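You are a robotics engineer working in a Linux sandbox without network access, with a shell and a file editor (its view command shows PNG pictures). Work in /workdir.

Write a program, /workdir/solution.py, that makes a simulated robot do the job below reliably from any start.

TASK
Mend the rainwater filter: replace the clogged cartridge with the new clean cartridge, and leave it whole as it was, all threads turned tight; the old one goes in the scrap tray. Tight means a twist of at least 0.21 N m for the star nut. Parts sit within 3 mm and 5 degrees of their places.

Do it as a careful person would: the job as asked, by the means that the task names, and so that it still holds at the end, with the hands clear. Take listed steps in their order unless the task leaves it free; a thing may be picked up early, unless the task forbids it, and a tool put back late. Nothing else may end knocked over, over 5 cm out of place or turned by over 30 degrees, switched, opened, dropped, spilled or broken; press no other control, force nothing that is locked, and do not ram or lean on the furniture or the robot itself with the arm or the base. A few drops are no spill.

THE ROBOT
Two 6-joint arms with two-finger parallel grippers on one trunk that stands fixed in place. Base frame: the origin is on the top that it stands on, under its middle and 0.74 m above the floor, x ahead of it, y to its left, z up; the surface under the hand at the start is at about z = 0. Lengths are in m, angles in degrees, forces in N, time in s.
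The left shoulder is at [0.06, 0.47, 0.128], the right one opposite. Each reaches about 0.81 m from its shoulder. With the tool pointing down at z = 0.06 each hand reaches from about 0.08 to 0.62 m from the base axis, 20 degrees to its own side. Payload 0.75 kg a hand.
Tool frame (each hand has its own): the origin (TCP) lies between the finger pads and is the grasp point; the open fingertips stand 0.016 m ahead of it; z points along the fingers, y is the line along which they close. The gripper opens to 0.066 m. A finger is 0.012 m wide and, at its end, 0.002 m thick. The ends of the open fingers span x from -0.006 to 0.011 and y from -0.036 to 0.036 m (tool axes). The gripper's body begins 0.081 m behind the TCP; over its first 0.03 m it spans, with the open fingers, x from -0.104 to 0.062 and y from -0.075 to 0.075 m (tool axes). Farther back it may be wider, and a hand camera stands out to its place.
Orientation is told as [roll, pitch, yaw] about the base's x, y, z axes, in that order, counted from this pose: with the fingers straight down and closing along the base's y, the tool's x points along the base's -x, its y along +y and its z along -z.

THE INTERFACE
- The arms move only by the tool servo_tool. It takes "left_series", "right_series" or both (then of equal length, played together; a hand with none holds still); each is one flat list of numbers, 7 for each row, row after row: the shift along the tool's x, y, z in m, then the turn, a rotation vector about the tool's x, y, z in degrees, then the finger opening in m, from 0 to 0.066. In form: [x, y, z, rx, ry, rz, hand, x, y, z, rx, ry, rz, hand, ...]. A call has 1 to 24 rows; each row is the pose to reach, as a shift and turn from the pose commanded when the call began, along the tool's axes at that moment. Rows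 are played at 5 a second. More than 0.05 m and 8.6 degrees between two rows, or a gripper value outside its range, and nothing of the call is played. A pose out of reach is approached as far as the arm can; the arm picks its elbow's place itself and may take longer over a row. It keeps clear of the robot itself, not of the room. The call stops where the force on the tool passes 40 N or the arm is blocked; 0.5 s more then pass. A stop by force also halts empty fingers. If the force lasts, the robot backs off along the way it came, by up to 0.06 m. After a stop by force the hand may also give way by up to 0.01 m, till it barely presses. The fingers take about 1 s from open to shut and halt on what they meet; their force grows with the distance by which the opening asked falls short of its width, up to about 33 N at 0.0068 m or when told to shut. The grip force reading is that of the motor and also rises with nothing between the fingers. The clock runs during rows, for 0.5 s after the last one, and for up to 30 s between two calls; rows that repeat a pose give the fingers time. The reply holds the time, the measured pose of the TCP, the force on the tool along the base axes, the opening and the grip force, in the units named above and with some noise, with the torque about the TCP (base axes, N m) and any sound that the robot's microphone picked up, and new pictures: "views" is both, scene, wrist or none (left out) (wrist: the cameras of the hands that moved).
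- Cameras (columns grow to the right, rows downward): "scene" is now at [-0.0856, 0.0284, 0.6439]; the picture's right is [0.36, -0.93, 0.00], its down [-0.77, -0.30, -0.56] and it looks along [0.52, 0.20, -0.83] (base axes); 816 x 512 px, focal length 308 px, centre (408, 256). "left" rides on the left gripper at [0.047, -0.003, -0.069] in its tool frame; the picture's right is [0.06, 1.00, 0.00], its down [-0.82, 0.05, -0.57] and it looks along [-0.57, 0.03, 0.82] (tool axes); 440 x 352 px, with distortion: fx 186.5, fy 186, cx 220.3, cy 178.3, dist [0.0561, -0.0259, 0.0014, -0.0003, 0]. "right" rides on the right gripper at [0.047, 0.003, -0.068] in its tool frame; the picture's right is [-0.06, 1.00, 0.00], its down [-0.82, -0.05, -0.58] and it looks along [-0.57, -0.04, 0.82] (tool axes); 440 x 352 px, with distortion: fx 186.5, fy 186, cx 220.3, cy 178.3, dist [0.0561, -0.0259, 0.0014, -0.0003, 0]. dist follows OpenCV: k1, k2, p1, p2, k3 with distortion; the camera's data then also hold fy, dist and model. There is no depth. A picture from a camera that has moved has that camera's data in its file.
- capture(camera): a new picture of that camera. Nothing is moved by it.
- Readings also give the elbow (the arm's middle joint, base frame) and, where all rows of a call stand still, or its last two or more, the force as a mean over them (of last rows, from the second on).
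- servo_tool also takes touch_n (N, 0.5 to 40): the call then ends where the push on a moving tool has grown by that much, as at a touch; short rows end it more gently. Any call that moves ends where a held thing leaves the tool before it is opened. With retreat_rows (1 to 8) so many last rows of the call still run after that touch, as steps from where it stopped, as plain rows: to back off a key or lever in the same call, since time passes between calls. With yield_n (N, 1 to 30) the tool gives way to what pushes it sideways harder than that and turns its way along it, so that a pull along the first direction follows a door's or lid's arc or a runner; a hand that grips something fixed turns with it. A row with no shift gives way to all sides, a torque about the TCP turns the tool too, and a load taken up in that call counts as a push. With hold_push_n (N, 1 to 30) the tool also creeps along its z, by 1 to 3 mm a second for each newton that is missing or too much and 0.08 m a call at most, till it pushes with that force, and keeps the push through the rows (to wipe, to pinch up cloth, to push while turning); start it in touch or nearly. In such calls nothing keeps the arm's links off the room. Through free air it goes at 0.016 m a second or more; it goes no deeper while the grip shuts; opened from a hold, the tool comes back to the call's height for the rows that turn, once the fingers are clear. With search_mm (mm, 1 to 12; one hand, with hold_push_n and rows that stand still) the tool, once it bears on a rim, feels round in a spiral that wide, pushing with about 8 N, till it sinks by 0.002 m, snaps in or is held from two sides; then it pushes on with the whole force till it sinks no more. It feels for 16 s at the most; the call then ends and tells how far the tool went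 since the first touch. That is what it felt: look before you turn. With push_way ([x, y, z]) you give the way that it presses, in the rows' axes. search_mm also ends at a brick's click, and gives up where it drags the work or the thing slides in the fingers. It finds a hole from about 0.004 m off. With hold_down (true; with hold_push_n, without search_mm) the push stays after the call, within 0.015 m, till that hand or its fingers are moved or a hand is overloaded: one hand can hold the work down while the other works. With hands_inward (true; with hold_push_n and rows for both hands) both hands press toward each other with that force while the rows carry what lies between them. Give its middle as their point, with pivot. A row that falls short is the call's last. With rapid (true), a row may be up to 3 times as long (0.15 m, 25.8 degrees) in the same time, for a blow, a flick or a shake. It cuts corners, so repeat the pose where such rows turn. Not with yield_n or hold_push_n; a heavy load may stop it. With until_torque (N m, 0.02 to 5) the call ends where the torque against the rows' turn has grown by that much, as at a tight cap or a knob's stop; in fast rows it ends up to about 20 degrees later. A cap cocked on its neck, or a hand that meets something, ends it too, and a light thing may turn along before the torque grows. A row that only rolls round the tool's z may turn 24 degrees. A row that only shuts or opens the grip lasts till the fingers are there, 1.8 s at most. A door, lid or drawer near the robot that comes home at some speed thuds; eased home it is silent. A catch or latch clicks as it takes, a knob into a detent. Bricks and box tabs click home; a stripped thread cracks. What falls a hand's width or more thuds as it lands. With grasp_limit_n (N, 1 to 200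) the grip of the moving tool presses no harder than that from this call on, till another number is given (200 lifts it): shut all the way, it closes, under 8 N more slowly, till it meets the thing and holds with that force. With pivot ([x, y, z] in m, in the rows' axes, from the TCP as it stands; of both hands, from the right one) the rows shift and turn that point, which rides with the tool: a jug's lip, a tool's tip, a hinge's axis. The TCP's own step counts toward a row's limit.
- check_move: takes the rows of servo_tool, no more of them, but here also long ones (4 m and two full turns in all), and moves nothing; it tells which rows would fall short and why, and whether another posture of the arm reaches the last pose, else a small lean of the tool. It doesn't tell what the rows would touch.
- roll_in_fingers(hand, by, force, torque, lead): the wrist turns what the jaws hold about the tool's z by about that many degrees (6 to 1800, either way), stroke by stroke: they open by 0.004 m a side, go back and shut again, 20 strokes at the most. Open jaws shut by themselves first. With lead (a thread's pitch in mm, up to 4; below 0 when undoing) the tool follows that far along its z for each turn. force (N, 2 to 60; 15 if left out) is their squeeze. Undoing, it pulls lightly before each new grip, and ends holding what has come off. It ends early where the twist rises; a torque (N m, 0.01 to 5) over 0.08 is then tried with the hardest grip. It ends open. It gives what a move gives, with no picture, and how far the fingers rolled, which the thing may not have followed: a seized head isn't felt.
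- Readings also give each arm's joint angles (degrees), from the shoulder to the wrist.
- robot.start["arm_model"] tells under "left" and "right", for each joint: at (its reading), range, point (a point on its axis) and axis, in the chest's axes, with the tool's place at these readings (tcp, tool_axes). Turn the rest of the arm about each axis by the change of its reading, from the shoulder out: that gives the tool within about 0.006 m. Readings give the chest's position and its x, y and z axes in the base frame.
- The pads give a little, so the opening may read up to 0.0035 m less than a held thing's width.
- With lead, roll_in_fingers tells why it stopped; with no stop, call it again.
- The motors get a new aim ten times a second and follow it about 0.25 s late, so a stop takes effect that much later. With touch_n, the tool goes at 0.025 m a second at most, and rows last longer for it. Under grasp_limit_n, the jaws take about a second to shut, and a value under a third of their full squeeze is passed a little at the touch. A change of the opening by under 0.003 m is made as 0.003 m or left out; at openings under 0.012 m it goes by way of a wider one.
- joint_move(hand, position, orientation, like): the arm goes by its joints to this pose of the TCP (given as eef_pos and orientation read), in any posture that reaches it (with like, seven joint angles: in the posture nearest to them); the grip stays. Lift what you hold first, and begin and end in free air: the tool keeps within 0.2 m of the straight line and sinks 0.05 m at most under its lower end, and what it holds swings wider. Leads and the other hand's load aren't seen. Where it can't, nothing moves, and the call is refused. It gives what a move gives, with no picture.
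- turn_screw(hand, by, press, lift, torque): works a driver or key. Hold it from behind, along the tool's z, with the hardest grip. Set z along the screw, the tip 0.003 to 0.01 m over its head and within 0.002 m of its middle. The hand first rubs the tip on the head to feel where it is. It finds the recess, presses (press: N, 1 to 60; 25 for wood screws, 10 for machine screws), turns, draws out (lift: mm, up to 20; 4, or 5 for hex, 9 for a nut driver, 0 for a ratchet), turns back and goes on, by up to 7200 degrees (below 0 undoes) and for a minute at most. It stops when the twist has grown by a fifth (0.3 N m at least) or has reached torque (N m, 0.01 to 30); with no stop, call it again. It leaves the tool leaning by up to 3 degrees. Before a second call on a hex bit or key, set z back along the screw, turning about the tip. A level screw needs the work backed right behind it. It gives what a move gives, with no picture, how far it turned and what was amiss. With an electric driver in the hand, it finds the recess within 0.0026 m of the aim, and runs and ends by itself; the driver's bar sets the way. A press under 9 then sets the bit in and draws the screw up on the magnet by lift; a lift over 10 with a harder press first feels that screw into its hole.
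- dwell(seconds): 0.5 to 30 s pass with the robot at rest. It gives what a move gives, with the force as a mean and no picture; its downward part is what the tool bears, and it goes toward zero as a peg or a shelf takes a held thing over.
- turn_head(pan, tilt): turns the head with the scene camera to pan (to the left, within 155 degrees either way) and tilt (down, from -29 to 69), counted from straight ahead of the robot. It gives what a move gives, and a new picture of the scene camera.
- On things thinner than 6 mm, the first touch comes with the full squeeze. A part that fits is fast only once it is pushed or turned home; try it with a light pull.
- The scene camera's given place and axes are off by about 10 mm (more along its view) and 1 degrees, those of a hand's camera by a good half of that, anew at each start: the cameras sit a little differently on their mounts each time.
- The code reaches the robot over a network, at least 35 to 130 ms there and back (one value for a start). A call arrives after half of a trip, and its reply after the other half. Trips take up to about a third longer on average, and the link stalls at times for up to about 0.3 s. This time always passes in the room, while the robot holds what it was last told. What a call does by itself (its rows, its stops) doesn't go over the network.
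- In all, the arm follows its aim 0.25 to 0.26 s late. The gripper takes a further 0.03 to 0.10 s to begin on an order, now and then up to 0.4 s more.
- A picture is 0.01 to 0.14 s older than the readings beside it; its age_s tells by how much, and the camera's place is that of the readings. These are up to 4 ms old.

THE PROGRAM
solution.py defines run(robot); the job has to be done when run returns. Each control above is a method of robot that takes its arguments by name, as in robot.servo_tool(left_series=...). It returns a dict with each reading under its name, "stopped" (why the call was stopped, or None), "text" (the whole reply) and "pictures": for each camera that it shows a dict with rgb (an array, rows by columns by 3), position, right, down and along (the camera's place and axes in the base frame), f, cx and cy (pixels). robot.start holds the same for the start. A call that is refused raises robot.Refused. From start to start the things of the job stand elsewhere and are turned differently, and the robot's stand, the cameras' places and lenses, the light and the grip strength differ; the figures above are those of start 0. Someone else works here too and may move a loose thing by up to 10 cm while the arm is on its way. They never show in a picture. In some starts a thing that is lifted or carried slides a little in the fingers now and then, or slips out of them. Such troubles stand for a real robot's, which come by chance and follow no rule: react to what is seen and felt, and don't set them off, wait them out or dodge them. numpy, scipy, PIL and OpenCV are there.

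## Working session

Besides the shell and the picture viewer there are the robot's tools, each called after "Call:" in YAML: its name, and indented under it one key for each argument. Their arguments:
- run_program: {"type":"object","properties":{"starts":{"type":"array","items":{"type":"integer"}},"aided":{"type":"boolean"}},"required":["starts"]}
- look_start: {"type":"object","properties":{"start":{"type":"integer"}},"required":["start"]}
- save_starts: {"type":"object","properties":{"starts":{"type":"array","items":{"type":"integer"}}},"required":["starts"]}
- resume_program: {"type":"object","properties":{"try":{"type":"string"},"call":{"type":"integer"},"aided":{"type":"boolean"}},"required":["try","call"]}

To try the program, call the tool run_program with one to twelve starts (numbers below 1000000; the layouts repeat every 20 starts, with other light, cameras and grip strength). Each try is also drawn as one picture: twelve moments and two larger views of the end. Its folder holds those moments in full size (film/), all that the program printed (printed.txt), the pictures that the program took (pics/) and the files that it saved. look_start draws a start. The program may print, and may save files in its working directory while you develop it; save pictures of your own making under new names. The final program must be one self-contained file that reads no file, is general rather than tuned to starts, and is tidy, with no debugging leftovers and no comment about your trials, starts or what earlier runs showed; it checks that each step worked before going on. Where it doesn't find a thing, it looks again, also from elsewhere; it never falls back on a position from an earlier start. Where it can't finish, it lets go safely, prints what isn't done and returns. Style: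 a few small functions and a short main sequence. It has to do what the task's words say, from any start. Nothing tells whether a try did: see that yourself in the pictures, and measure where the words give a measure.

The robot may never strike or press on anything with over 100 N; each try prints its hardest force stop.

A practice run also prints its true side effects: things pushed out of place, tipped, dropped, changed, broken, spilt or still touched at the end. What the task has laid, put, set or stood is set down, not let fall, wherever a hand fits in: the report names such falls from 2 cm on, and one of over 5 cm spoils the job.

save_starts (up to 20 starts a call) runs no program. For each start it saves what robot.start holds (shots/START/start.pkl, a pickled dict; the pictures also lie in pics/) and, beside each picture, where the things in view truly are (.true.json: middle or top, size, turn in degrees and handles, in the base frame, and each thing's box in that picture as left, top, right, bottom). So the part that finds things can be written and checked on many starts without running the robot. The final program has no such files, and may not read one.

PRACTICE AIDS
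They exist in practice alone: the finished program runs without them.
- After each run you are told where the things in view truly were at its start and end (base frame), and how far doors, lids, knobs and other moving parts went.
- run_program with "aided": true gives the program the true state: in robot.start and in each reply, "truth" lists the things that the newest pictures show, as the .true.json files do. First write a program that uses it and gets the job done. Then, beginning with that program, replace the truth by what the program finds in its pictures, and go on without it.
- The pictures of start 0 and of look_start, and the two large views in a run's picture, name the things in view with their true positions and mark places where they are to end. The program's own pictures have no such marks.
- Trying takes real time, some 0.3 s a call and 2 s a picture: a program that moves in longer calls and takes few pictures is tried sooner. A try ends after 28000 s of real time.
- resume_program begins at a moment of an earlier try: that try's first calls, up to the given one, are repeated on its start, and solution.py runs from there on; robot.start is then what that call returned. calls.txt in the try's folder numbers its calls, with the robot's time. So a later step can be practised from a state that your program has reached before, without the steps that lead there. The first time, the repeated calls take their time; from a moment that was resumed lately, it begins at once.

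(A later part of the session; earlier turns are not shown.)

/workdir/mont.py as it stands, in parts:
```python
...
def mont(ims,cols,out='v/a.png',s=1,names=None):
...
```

Call:
run_program:
  starts: [67,68,69,70,71,72,73,74,75,76,77,78]

```text
start 67: the program ran to its end; ended at 1158 s after 671 calls; force stops 0; side effects: none; picture: runs/034_start67/film.png
truly, at the start (base frame, m): clean cartridge middle [0.336, -0.282, 0.039], turned -78.0 degrees; filter cover middle [0.32, -0.07, 0.095], turned -90.0 degrees; star nut middle [0.32, 0.012, 0.143], turned -90.0 degrees; star nut middle [0.32, -0.152, 0.143], turned -90.0 degrees; scrap top [0.382, 0.201, 0.004], turned -125.0 degrees; leaflet middle [0.546, -0.371, 0.133], turned -81.0 degrees; scrap tray middle [0.382, 0.201, 0.018], turned -125.0 degrees
truly, at the end (base frame, m): filter cover middle [0.32, -0.07, 0.095], turned -90.0 degrees; star nut middle [0.32, 0.012, 0.143], turned 130.0 degrees; star nut middle [0.32, -0.152, 0.143], turned 132.0 degrees; clogged cartridge middle [0.38, 0.201, 0.043], turned -82.0 degrees; scrap top [0.382, 0.201, 0.004], turned -125.0 degrees; leaflet middle [0.546, -0.371, 0.133], turned -81.0 degrees; scrap tray middle [0.382, 0.201, 0.018], turned -125.0 degrees
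The left nut bears a twist of 0.42 N m.
The right nut bears a twist of 0.45 N m.
Trying again: something is in the way of the left hand.
The left nut bears a twist of 0.54 N m.
The filter is whole and tight; the clogged cartridge is in the scrap tray.

start 68: the program ran to its end; ended at 1001 s after 604 calls; force stops 0; side effects: none; picture: runs/034_start68/film.png
truly, at the start (base frame, m): clean cartridge middle [0.182, -0.143, 0.039], turned -51.0 degrees; filter cover middle [0.32, -0.07, 0.095], turned -90.0 degrees; star nut middle [0.32, 0.012, 0.143], turned -90.0 degrees; star nut middle [0.32, -0.152, 0.143], turned -90.0 degrees; scrap top [0.251, 0.167, 0.004], turned -92.0 degrees; scrap tray middle [0.251, 0.167, 0.018], turned -92.0 degrees; leaflet middle [0.542, -0.256, 0.133], turned -95.0 degrees
truly, at the end (base frame, m): filter cover middle [0.32, -0.07, 0.095], turned -90.0 degrees; star nut middle [0.32, 0.012, 0.143], turned 126.0 degrees; star nut middle [0.32, -0.152, 0.143], turned 132.0 degrees; clogged cartridge middle [0.256, 0.175, 0.043], turned -108.0 degrees; scrap top [0.251, 0.167, 0.004], turned -92.0 degrees; scrap tray middle [0.251, 0.167, 0.018], turned -92.0 degrees; leaflet middle [0.542, -0.256, 0.133], turned -95.0 degrees
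The left nut bears a twist of 0.49 N m.
The right nut bears a twist of 0.48 N m.
The left nut bears a twist of 0.51 N m.
The filter is whole and tight; the clogged cartridge is in the scrap tray.

start 69: the program ran to its end; ended at 1036 s after 589 calls; force stops 0; side effects: none; picture: runs/034_start69/film.png
truly, at the start (base frame, m): clean cartridge middle [0.26, -0.235, 0.039], turned -76.0 degrees; filter cover middle [0.17, -0.07, 0.095], turned -90.0 degrees; star nut middle [0.17, 0.012, 0.143], turned -90.0 degrees; star nut middle [0.17, -0.152, 0.143], turned -90.0 degrees; scrap top [0.07, 0.219, 0.004], turned -130.0 degrees; leaflet middle [0.424, -0.342, 0.133], turned -92.0 degrees
truly, at the end (base frame, m): filter cover middle [0.17, -0.07, 0.095], turned -90.0 degrees; star nut middle [0.17, 0.012, 0.143], turned 134.0 degrees; star nut middle [0.17, -0.152, 0.143], turned 145.0 degrees; clogged cartridge middle [0.069, 0.22, 0.043], turned -85.0 degrees; leaflet middle [0.424, -0.342, 0.133], turned -92.0 degrees; scrap tray middle [0.07, 0.219, 0.018], turned -130.0 degrees
The left nut bears a twist of 0.78 N m.
The right nut bears a twist of 0.45 N m.
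The left nut bears a twist of 0.67 N m.
The filter is whole and tight; the clogged cartridge is in the scrap tray.

start 70: the program ran to its end; ended at 1054 s after 601 calls; force stops 0; side effects: none; picture: runs/034_start70/film.png
truly, at the start (base frame, m): clean cartridge middle [0.254, -0.191, 0.039], turned 45.0 degrees; filter cover middle [0.22, -0.02, 0.095], turned -90.0 degrees; star nut middle [0.22, 0.062, 0.143], turned -90.0 degrees; star nut middle [0.22, -0.102, 0.143], turned -90.0 degrees; scrap top [0.192, 0.272, 0.004], turned -72.0 degrees; leaflet middle [0.461, -0.221, 0.133], turned -91.0 degrees; scrap tray middle [0.192, 0.272, 0.018], turned -72.0 degrees
truly, at the end (base frame, m): filter cover middle [0.22, -0.02, 0.095], turned -90.0 degrees; star nut middle [0.22, 0.062, 0.143], turned 117.0 degrees; star nut middle [0.22, -0.102, 0.143], turned 152.0 degrees; clogged cartridge middle [0.191, 0.273, 0.043], turned -86.0 degrees; scrap top [0.192, 0.272, 0.004], turned -72.0 degrees; scrap tray middle [0.192, 0.272, 0.018], turned -72.0 degrees; leaflet middle [0.461, -0.221, 0.133], turned -91.0 degrees
The left nut bears a twist of 0.47 N m.
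The right nut bears a twist of 0.44 N m.
The left nut bears a twist of 0.57 N m.
The filter is whole and tight; the clogged cartridge is in the scrap tray.

start 71: the program ran to its end; ended at 1133 s after 680 calls; force stops 0; side effects: none; picture: runs/034_start71/film.png
truly, at the start (base frame, m): clean cartridge middle [0.282, -0.194, 0.039], turned 179.0 degrees; filter cover middle [0.27, 0.08, 0.095], turned -90.0 degrees; star nut middle [0.27, 0.162, 0.143], turned -90.0 degrees; star nut middle [0.27, -0.002, 0.143], turned -90.0 degrees; scrap top [0.349, 0.353, 0.004], turned -100.0 degrees; scrap tray middle [0.349, 0.353, 0.018], turned -100.0 degrees
truly, at the end (base frame, m): filter cover middle [0.269, 0.08, 0.095], turned -90.0 degrees; star nut middle [0.27, 0.162, 0.143], turned 134.0 degrees; star nut middle [0.27, -0.002, 0.143], turned 152.0 degrees; clogged cartridge middle [0.351, 0.352, 0.043], turned -55.0 degrees; scrap top [0.349, 0.353, 0.004], turned -100.0 degrees; scrap tray middle [0.349, 0.353, 0.018], turned -100.0 degrees
Trying again: the right nut is not where it was.
Trying again: the right nut had to be put within reach, upright.
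The left nut bears a twist of 0.50 N m.
The right nut bears a twist of 0.45 N m.
The left nut bears a twist of 0.58 N m.
The filter is whole and tight; the clogged cartridge is in the scrap tray.

start 72: the program ran to its end; ended at 1099 s after 628 calls; force stops 0; side effects: none; picture: runs/034_start72/film.png
truly, at the start (base frame, m): clean cartridge middle [0.275, -0.111, 0.039], turned 180.0 degrees; filter cover middle [0.27, 0.08, 0.095], turned -90.0 degrees; star nut middle [0.27, 0.162, 0.143], turned -90.0 degrees; star nut middle [0.27, -0.002, 0.143], turned -90.0 degrees; scrap top [0.391, 0.337, 0.004], turned -115.0 degrees; scrap tray middle [0.391, 0.337, 0.018], turned -115.0 degrees; leaflet middle [0.479, -0.124, 0.133], turned -82.0 degrees
truly, at the end (base frame, m): filter cover middle [0.27, 0.08, 0.095], turned -90.0 degrees; star nut middle [0.27, 0.162, 0.143], turned 133.0 degrees; star nut middle [0.27, -0.002, 0.143], turned 149.0 degrees; clogged cartridge middle [0.393, 0.334, 0.043], turned 5.0 degrees; scrap top [0.391, 0.337, 0.004], turned -115.0 degrees; scrap tray middle [0.391, 0.337, 0.018], turned -115.0 degrees
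The left nut bears a twist of 0.44 N m.
The right nut bears a twist of 0.45 N m.
The left nut bears a twist of 0.62 N m.
The filter is whole and tight; the clogged cartridge is in the scrap tray.

start 73: the program ran to its end; ended at 1206 s after 716 calls; force stops 0; side effects: none; picture: runs/034_start73/film.png
truly, at the start (base frame, m): clean cartridge middle [0.203, -0.267, 0.039], turned 163.0 degrees; filter cover middle [0.22, 0.03, 0.095], turned -90.0 degrees; star nut middle [0.22, 0.112, 0.143], turned -90.0 degrees; star nut middle [0.22, -0.052, 0.143], turned -90.0 degrees; scrap top [0.274, 0.26, 0.004], turned -58.0 degrees; scrap tray middle [0.274, 0.26, 0.018], turned -58.0 degrees; leaflet middle [0.438, -0.256, 0.133], turned -82.0 degrees
truly, at the end (base frame, m): filter cover middle [0.22, 0.031, 0.095], turned -90.0 degrees; star nut middle [0.22, 0.112, 0.143], turned 119.0 degrees; star nut middle [0.22, -0.052, 0.143], turned 133.0 degrees; clogged cartridge middle [0.273, 0.262, 0.043], turned -88.0 degrees; scrap top [0.275, 0.26, 0.004], turned -58.0 degrees; leaflet middle [0.438, -0.256, 0.133], turned -82.0 degrees; scrap tray middle [0.275, 0.26, 0.018], turned -58.0 degrees
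Trying again: the clean cartridge slipped out of the fingers.
Trying again: something is in the way of the right hand.
Trying again: the clean cartridge had to be put within reach, upright.
Trying again: the clean cartridge is not where it seemed.
Trying again: the clean cartridge had to be put within reach, upright.
Trying again: the cover slipped out of the fingers.
The left nut bears a twist of 0.46 N m.
The right nut bears a twist of 0.43 N m.
The left nut bears a twist of 0.59 N m.
The filter is whole and tight; the clogged cartridge is in the scrap tray.

start 74: the program ran to its end; ended at 1021 s after 604 calls; force stops 0; side effects: none; picture: runs/034_start74/film.png
truly, at the start (base frame, m): clean cartridge middle [0.239, -0.273, 0.039], turned -32.0 degrees; filter cover middle [0.22, -0.07, 0.095], turned -90.0 degrees; star nut middle [0.22, 0.012, 0.143], turned -90.0 degrees; star nut middle [0.22, -0.152, 0.143], turned -90.0 degrees; scrap top [0.261, 0.246, 0.004], turned -112.0 degrees; leaflet middle [0.438, -0.353, 0.133], turned -91.0 degrees; scrap tray middle [0.261, 0.246, 0.018], turned -112.0 degrees
truly, at the end (base frame, m): filter cover middle [0.22, -0.07, 0.095], turned -90.0 degrees; star nut middle [0.22, 0.012, 0.143], turned 117.0 degrees; star nut middle [0.22, -0.152, 0.143], turned 128.0 degrees; clogged cartridge middle [0.262, 0.246, 0.043], turned -98.0 degrees; scrap top [0.261, 0.246, 0.004], turned -112.0 degrees; leaflet middle [0.438, -0.353, 0.133], turned -91.0 degrees; scrap tray middle [0.261, 0.246, 0.018], turned -112.0 degrees
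The left nut bears a twist of 0.42 N m.
The right nut bears a twist of 0.46 N m.
The left nut bears a twist of 0.59 N m.
The filter is whole and tight; the clogged cartridge is in the scrap tray.

start 75: the program ran to its end; ended at 1128 s after 640 calls; force stops 0; side effects: none; picture: runs/034_start75/film.png
truly, at the start (base frame, m): clean cartridge middle [0.175, -0.178, 0.039], turned -128.0 degrees; filter cover middle [0.27, -0.02, 0.095], turned -90.0 degrees; star nut middle [0.27, 0.062, 0.143], turned -90.0 degrees; star nut middle [0.27, -0.102, 0.143], turned -90.0 degrees; scrap top [0.225, 0.214, 0.004], turned -81.0 degrees; leaflet middle [0.529, -0.209, 0.133], turned -91.0 degrees; scrap tray middle [0.225, 0.214, 0.018], turned -81.0 degrees
truly, at the end (base frame, m): filter cover middle [0.27, -0.02, 0.095], turned -90.0 degrees; star nut middle [0.27, 0.062, 0.143], turned 126.0 degrees; star nut middle [0.27, -0.102, 0.143], turned 142.0 degrees; clogged cartridge middle [0.228, 0.215, 0.043], turned -95.0 degrees; scrap top [0.225, 0.214, 0.004], turned -81.0 degrees; scrap tray middle [0.225, 0.214, 0.018], turned -81.0 degrees
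The left nut bears a twist of 0.47 N m.
The right nut bears a twist of 0.42 N m.
The left nut bears a twist of 0.58 N m.
The filter is whole and tight; the clogged cartridge is in the scrap tray.

start 76: the program ran to its end; ended at 1092 s after 621 calls; force stops 0; side effects: none; picture: runs/034_start76/film.png
truly, at the start (base frame, m): clean cartridge middle [0.154, -0.25, 0.039], turned 119.0 degrees; filter cover middle [0.17, -0.02, 0.095], turned -90.0 degrees; star nut middle [0.17, 0.062, 0.143], turned -90.0 degrees; star nut middle [0.17, -0.102, 0.143], turned -90.0 degrees; scrap top [0.112, 0.216, 0.004], turned -57.0 degrees; leaflet middle [0.394, -0.245, 0.133], turned -94.0 degrees; scrap tray middle [0.112, 0.216, 0.018], turned -57.0 degrees
truly, at the end (base frame, m): filter cover middle [0.17, -0.019, 0.095], turned -90.0 degrees; star nut middle [0.17, 0.062, 0.143], turned 120.0 degrees; star nut middle [0.17, -0.102, 0.143], turned 140.0 degrees; clogged cartridge middle [0.112, 0.218, 0.043], turned -87.0 degrees; leaflet middle [0.394, -0.245, 0.133], turned -94.0 degrees; scrap tray middle [0.112, 0.216, 0.018], turned -57.0 degrees
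The left nut bears a twist of 0.55 N m.
The right nut bears a twist of 0.48 N m.
The left nut bears a twist of 0.55 N m.
The filter is whole and tight; the clogged cartridge is in the scrap tray.

start 77: the program ran to its end; ended at 1047 s after 616 calls; force stops 0; side effects: none; picture: runs/034_start77/film.png
truly, at the start (base frame, m): clean cartridge middle [0.24, -0.203, 0.039], turned 107.0 degrees; filter cover middle [0.22, -0.02, 0.095], turned -90.0 degrees; star nut middle [0.22, 0.062, 0.143], turned -90.0 degrees; star nut middle [0.22, -0.102, 0.143], turned -90.0 degrees; scrap top [0.36, 0.215, 0.004], turned -58.0 degrees; leaflet middle [0.449, -0.235, 0.133], turned -95.0 degrees; scrap tray middle [0.36, 0.215, 0.018], turned -58.0 degrees
truly, at the end (base frame, m): filter cover middle [0.221, -0.02, 0.095], turned -90.0 degrees; star nut middle [0.22, 0.062, 0.143], turned 118.0 degrees; star nut middle [0.22, -0.102, 0.143], turned 151.0 degrees; clogged cartridge middle [0.361, 0.212, 0.043], turned -73.0 degrees; scrap top [0.36, 0.215, 0.004], turned -58.0 degrees; leaflet middle [0.449, -0.235, 0.133], turned -95.0 degrees; scrap tray middle [0.36, 0.215, 0.018], turned -58.0 degrees
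The left nut bears a twist of 0.50 N m.
The right nut bears a twist of 0.41 N m.
The left nut bears a twist of 0.57 N m.
The filter is whole and tight; the clogged cartridge is in the scrap tray.

start 78: the program ran to its end; ended at 1230 s after 723 calls; force stops 0; side effects: none; picture: runs/034_start78/film.png
truly, at the start (base frame, m): clean cartridge middle [0.237, -0.217, 0.039], turned -48.0 degrees; filter cover middle [0.17, -0.02, 0.095], turned -90.0 degrees; star nut middle [0.17, 0.062, 0.143], turned -90.0 degrees; star nut middle [0.17, -0.102, 0.143], turned -90.0 degrees; scrap top [0.114, 0.221, 0.004], turned -56.0 degrees; leaflet middle [0.426, -0.218, 0.133], turned -89.0 degrees; scrap tray middle [0.114, 0.221, 0.018], turned -56.0 degrees
truly, at the end (base frame, m): filter cover middle [0.169, -0.02, 0.095], turned -90.0 degrees; star nut middle [0.17, 0.062, 0.143], turned 112.0 degrees; star nut middle [0.17, -0.102, 0.143], turned 158.0 degrees; clogged cartridge middle [0.115, 0.223, 0.043], turned -115.0 degrees; leaflet middle [0.426, -0.218, 0.133], turned -89.0 degrees; scrap tray middle [0.114, 0.221, 0.018], turned -56.0 degrees
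Trying again: the right nut does not take the thread.
Trying again: the right nut does not take the thread.
The left nut bears a twist of 0.48 N m.
The right nut bears a twist of 0.45 N m.
The left nut bears a twist of 0.60 N m.
The filter is whole and tight; the clogged cartridge is in the scrap tray.
```

```bash
cd /workdir; cmp solution.py final_034.py && cmp solution.py runs/034_start67/solution.py && echo same; ls runs/034_start73/film; head -3 runs/034_start67/calls.txt; cat mont.py; ls runs/034_start73/pics | grep -c png
```

```text
same
00_0s.png
01_58s.png
02_136s.png
03_213s.png
04_395s.png
05_513s.png
06_622s.png
07_752s.png
08_932s.png
09_1049s.png
10_1179s.png
11_1206s.png
1 1.2 s servo_tool
2 3.4 s servo_tool
3 4.4 s servo_tool
import sys,cv2,numpy as np
def mont(ims,cols,out='v/a.png',s=1,names=None):
    h=max(i.shape[0] for i in ims);w=max(i.shape[1] for i in ims)
    o=[]
    for k,i in enumerate(ims):
        c=np.zeros((h,w,3),np.uint8);c[:i.shape[0],:i.shape[1]]=i
        if s!=1:c=cv2.resize(c,None,fx=s,fy=s,interpolation=cv2.INTER_CUBIC if s>1 else cv2.INTER_AREA)
        if names: cv2.putText(c,str(names[k]),(4,c.shape[0]-6),0,0.45,(0,255,0),1)
        o.append(c)
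    while len(o)%cols:o.append(o[0]*0)
    cv2.imwrite(out,np.vstack([np.hstack(o[i:i+cols]) for i in range(0,len(o),cols)]))
if __name__=='__main__':
    f=sys.argv[3:]
    mont([cv2.imread(x) for x in f],int(sys.argv[1]),s=float(sys.argv[2]),names=[x.split('/')[-1][:-4] for x in f])
140
```

View /workdir/runs/034_start73/film.png

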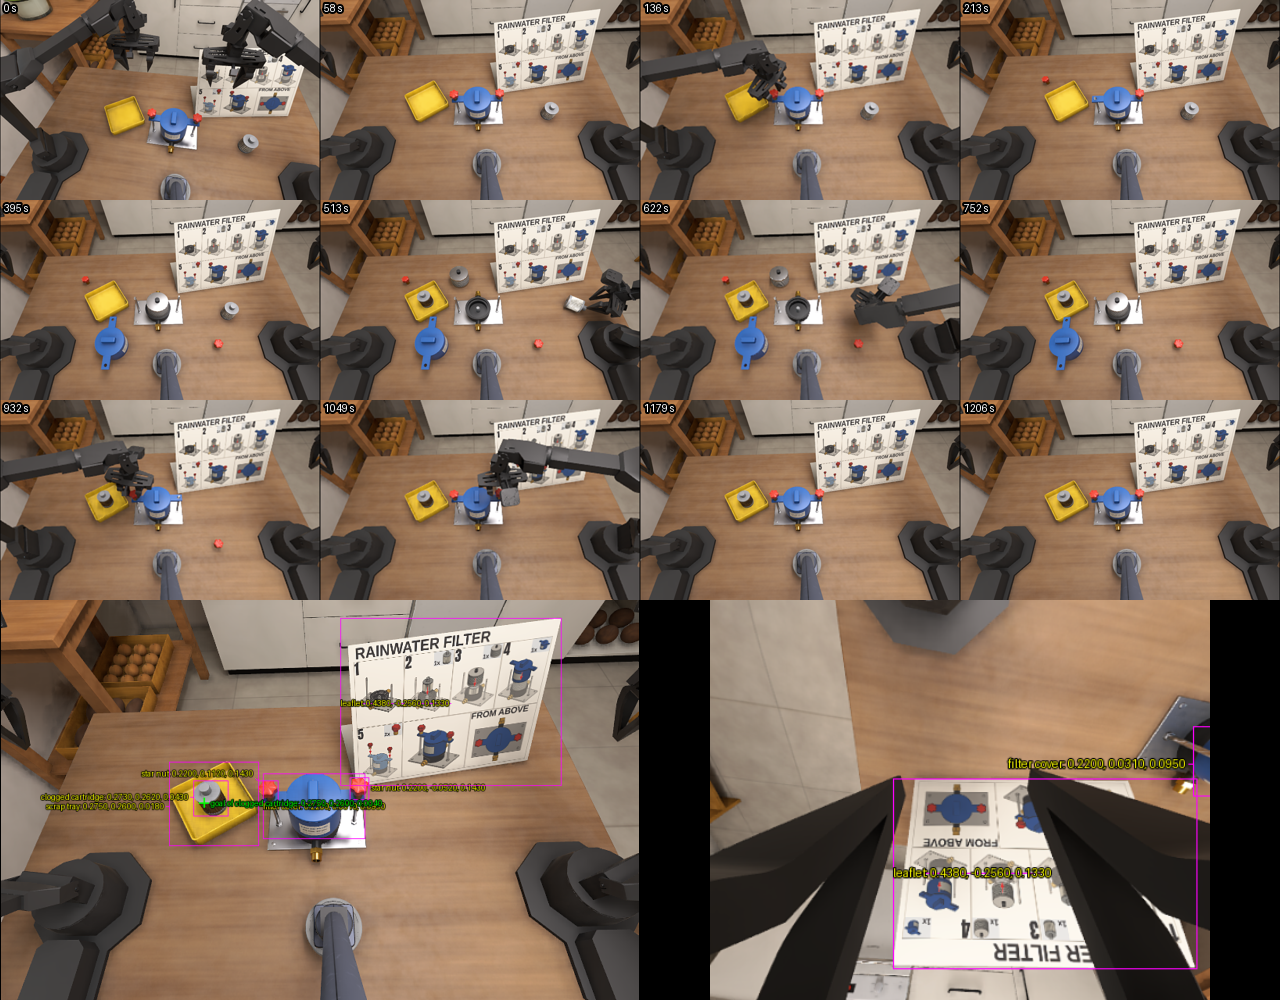

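```bash
cd /workdir && cat > t34.py <<'E'
import glob,cv2,numpy as np,json
from mont import mont
F={67:(.32,-.07),68:(.32,-.07),69:(.17,-.07),70:(.22,-.02),71:(.27,.08),72:(.27,.08),73:(.22,.03),74:(.22,-.07),75:(.27,-.02),76:(.17,-.02),77:(.22,-.02),78:(.17,-.02)}
ims=[];names=[];ends=[]
for s,xy in F.items():
    fs=sorted(glob.glob(f'runs/034_start{s}/pics/*scene.png'),key=lambda f:int(f.split('/')[-1].split('_')[0]))[1:]
    crops=[]
    for f in fs:
        j=json.load(open(f[:-3]+'json'));d=np.array([*xy,.07])-j['position'];z=d@j['along']
        u,v=int(j['cx']+j['f']*(d@j['right'])/z),int(j['cy']+j['f']*(d@j['down'])/z)
        crops.append(cv2.imread(f)[v-55:v+55,u-70:u+70])
    blue=[(c[35:75,50:90,0].astype(int)-c[35:75,50:90,2]).mean()>25 for c in crops]
    k=max(i for i,b in enumerate(blue) if not b);m=k
    while np.abs(crops[m][25:85,45:95].astype(int)-crops[k][25:85,45:95]).mean()<14: m-=1
    ims+=[crops[m],crops[k],crops[-1]];names+=[s,'','']
    ends.append(cv2.addWeighted(cv2.imread(fs[1]),.5,cv2.imread(fs[-1]),.5,0)[:400,130:760])
mont(ims,9,'v/a.png',1.1,names);mont(ends,4,'v/b.png',.55,list(F))
E
python t34.py
```

```text
(no output)
```

View /workdir/v/a.png

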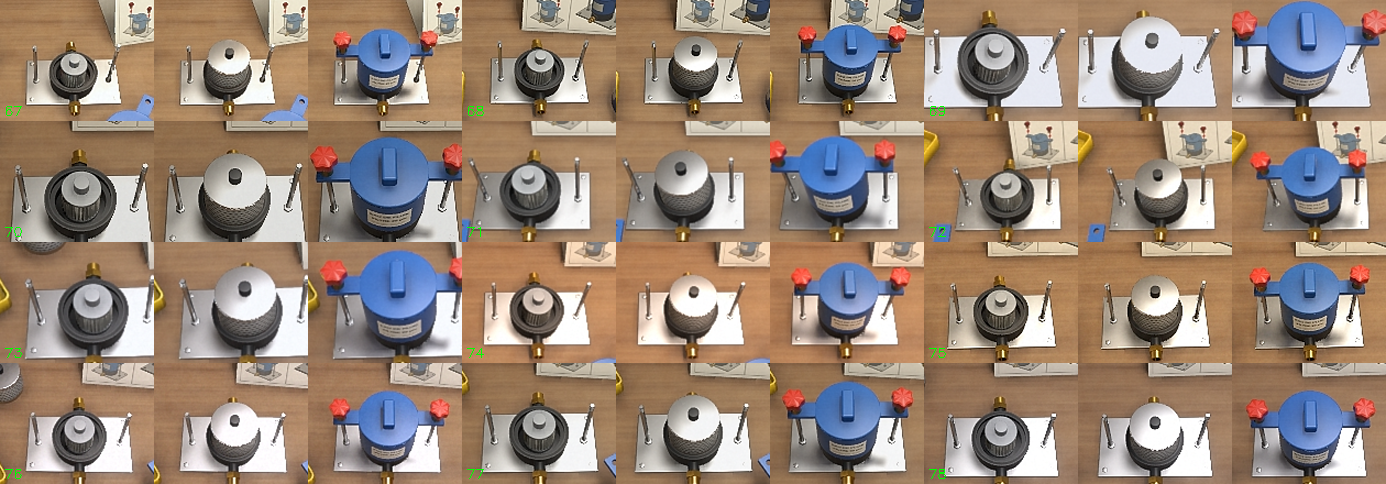

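View /workdir/v/b.png

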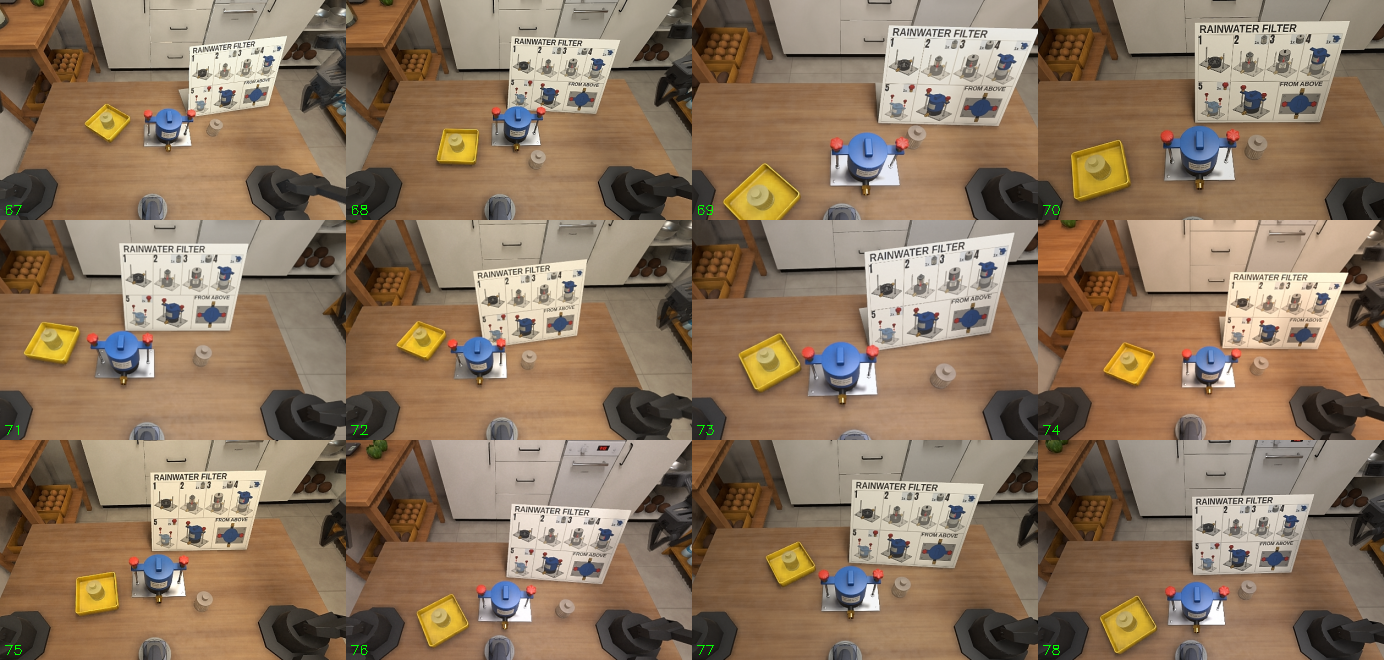

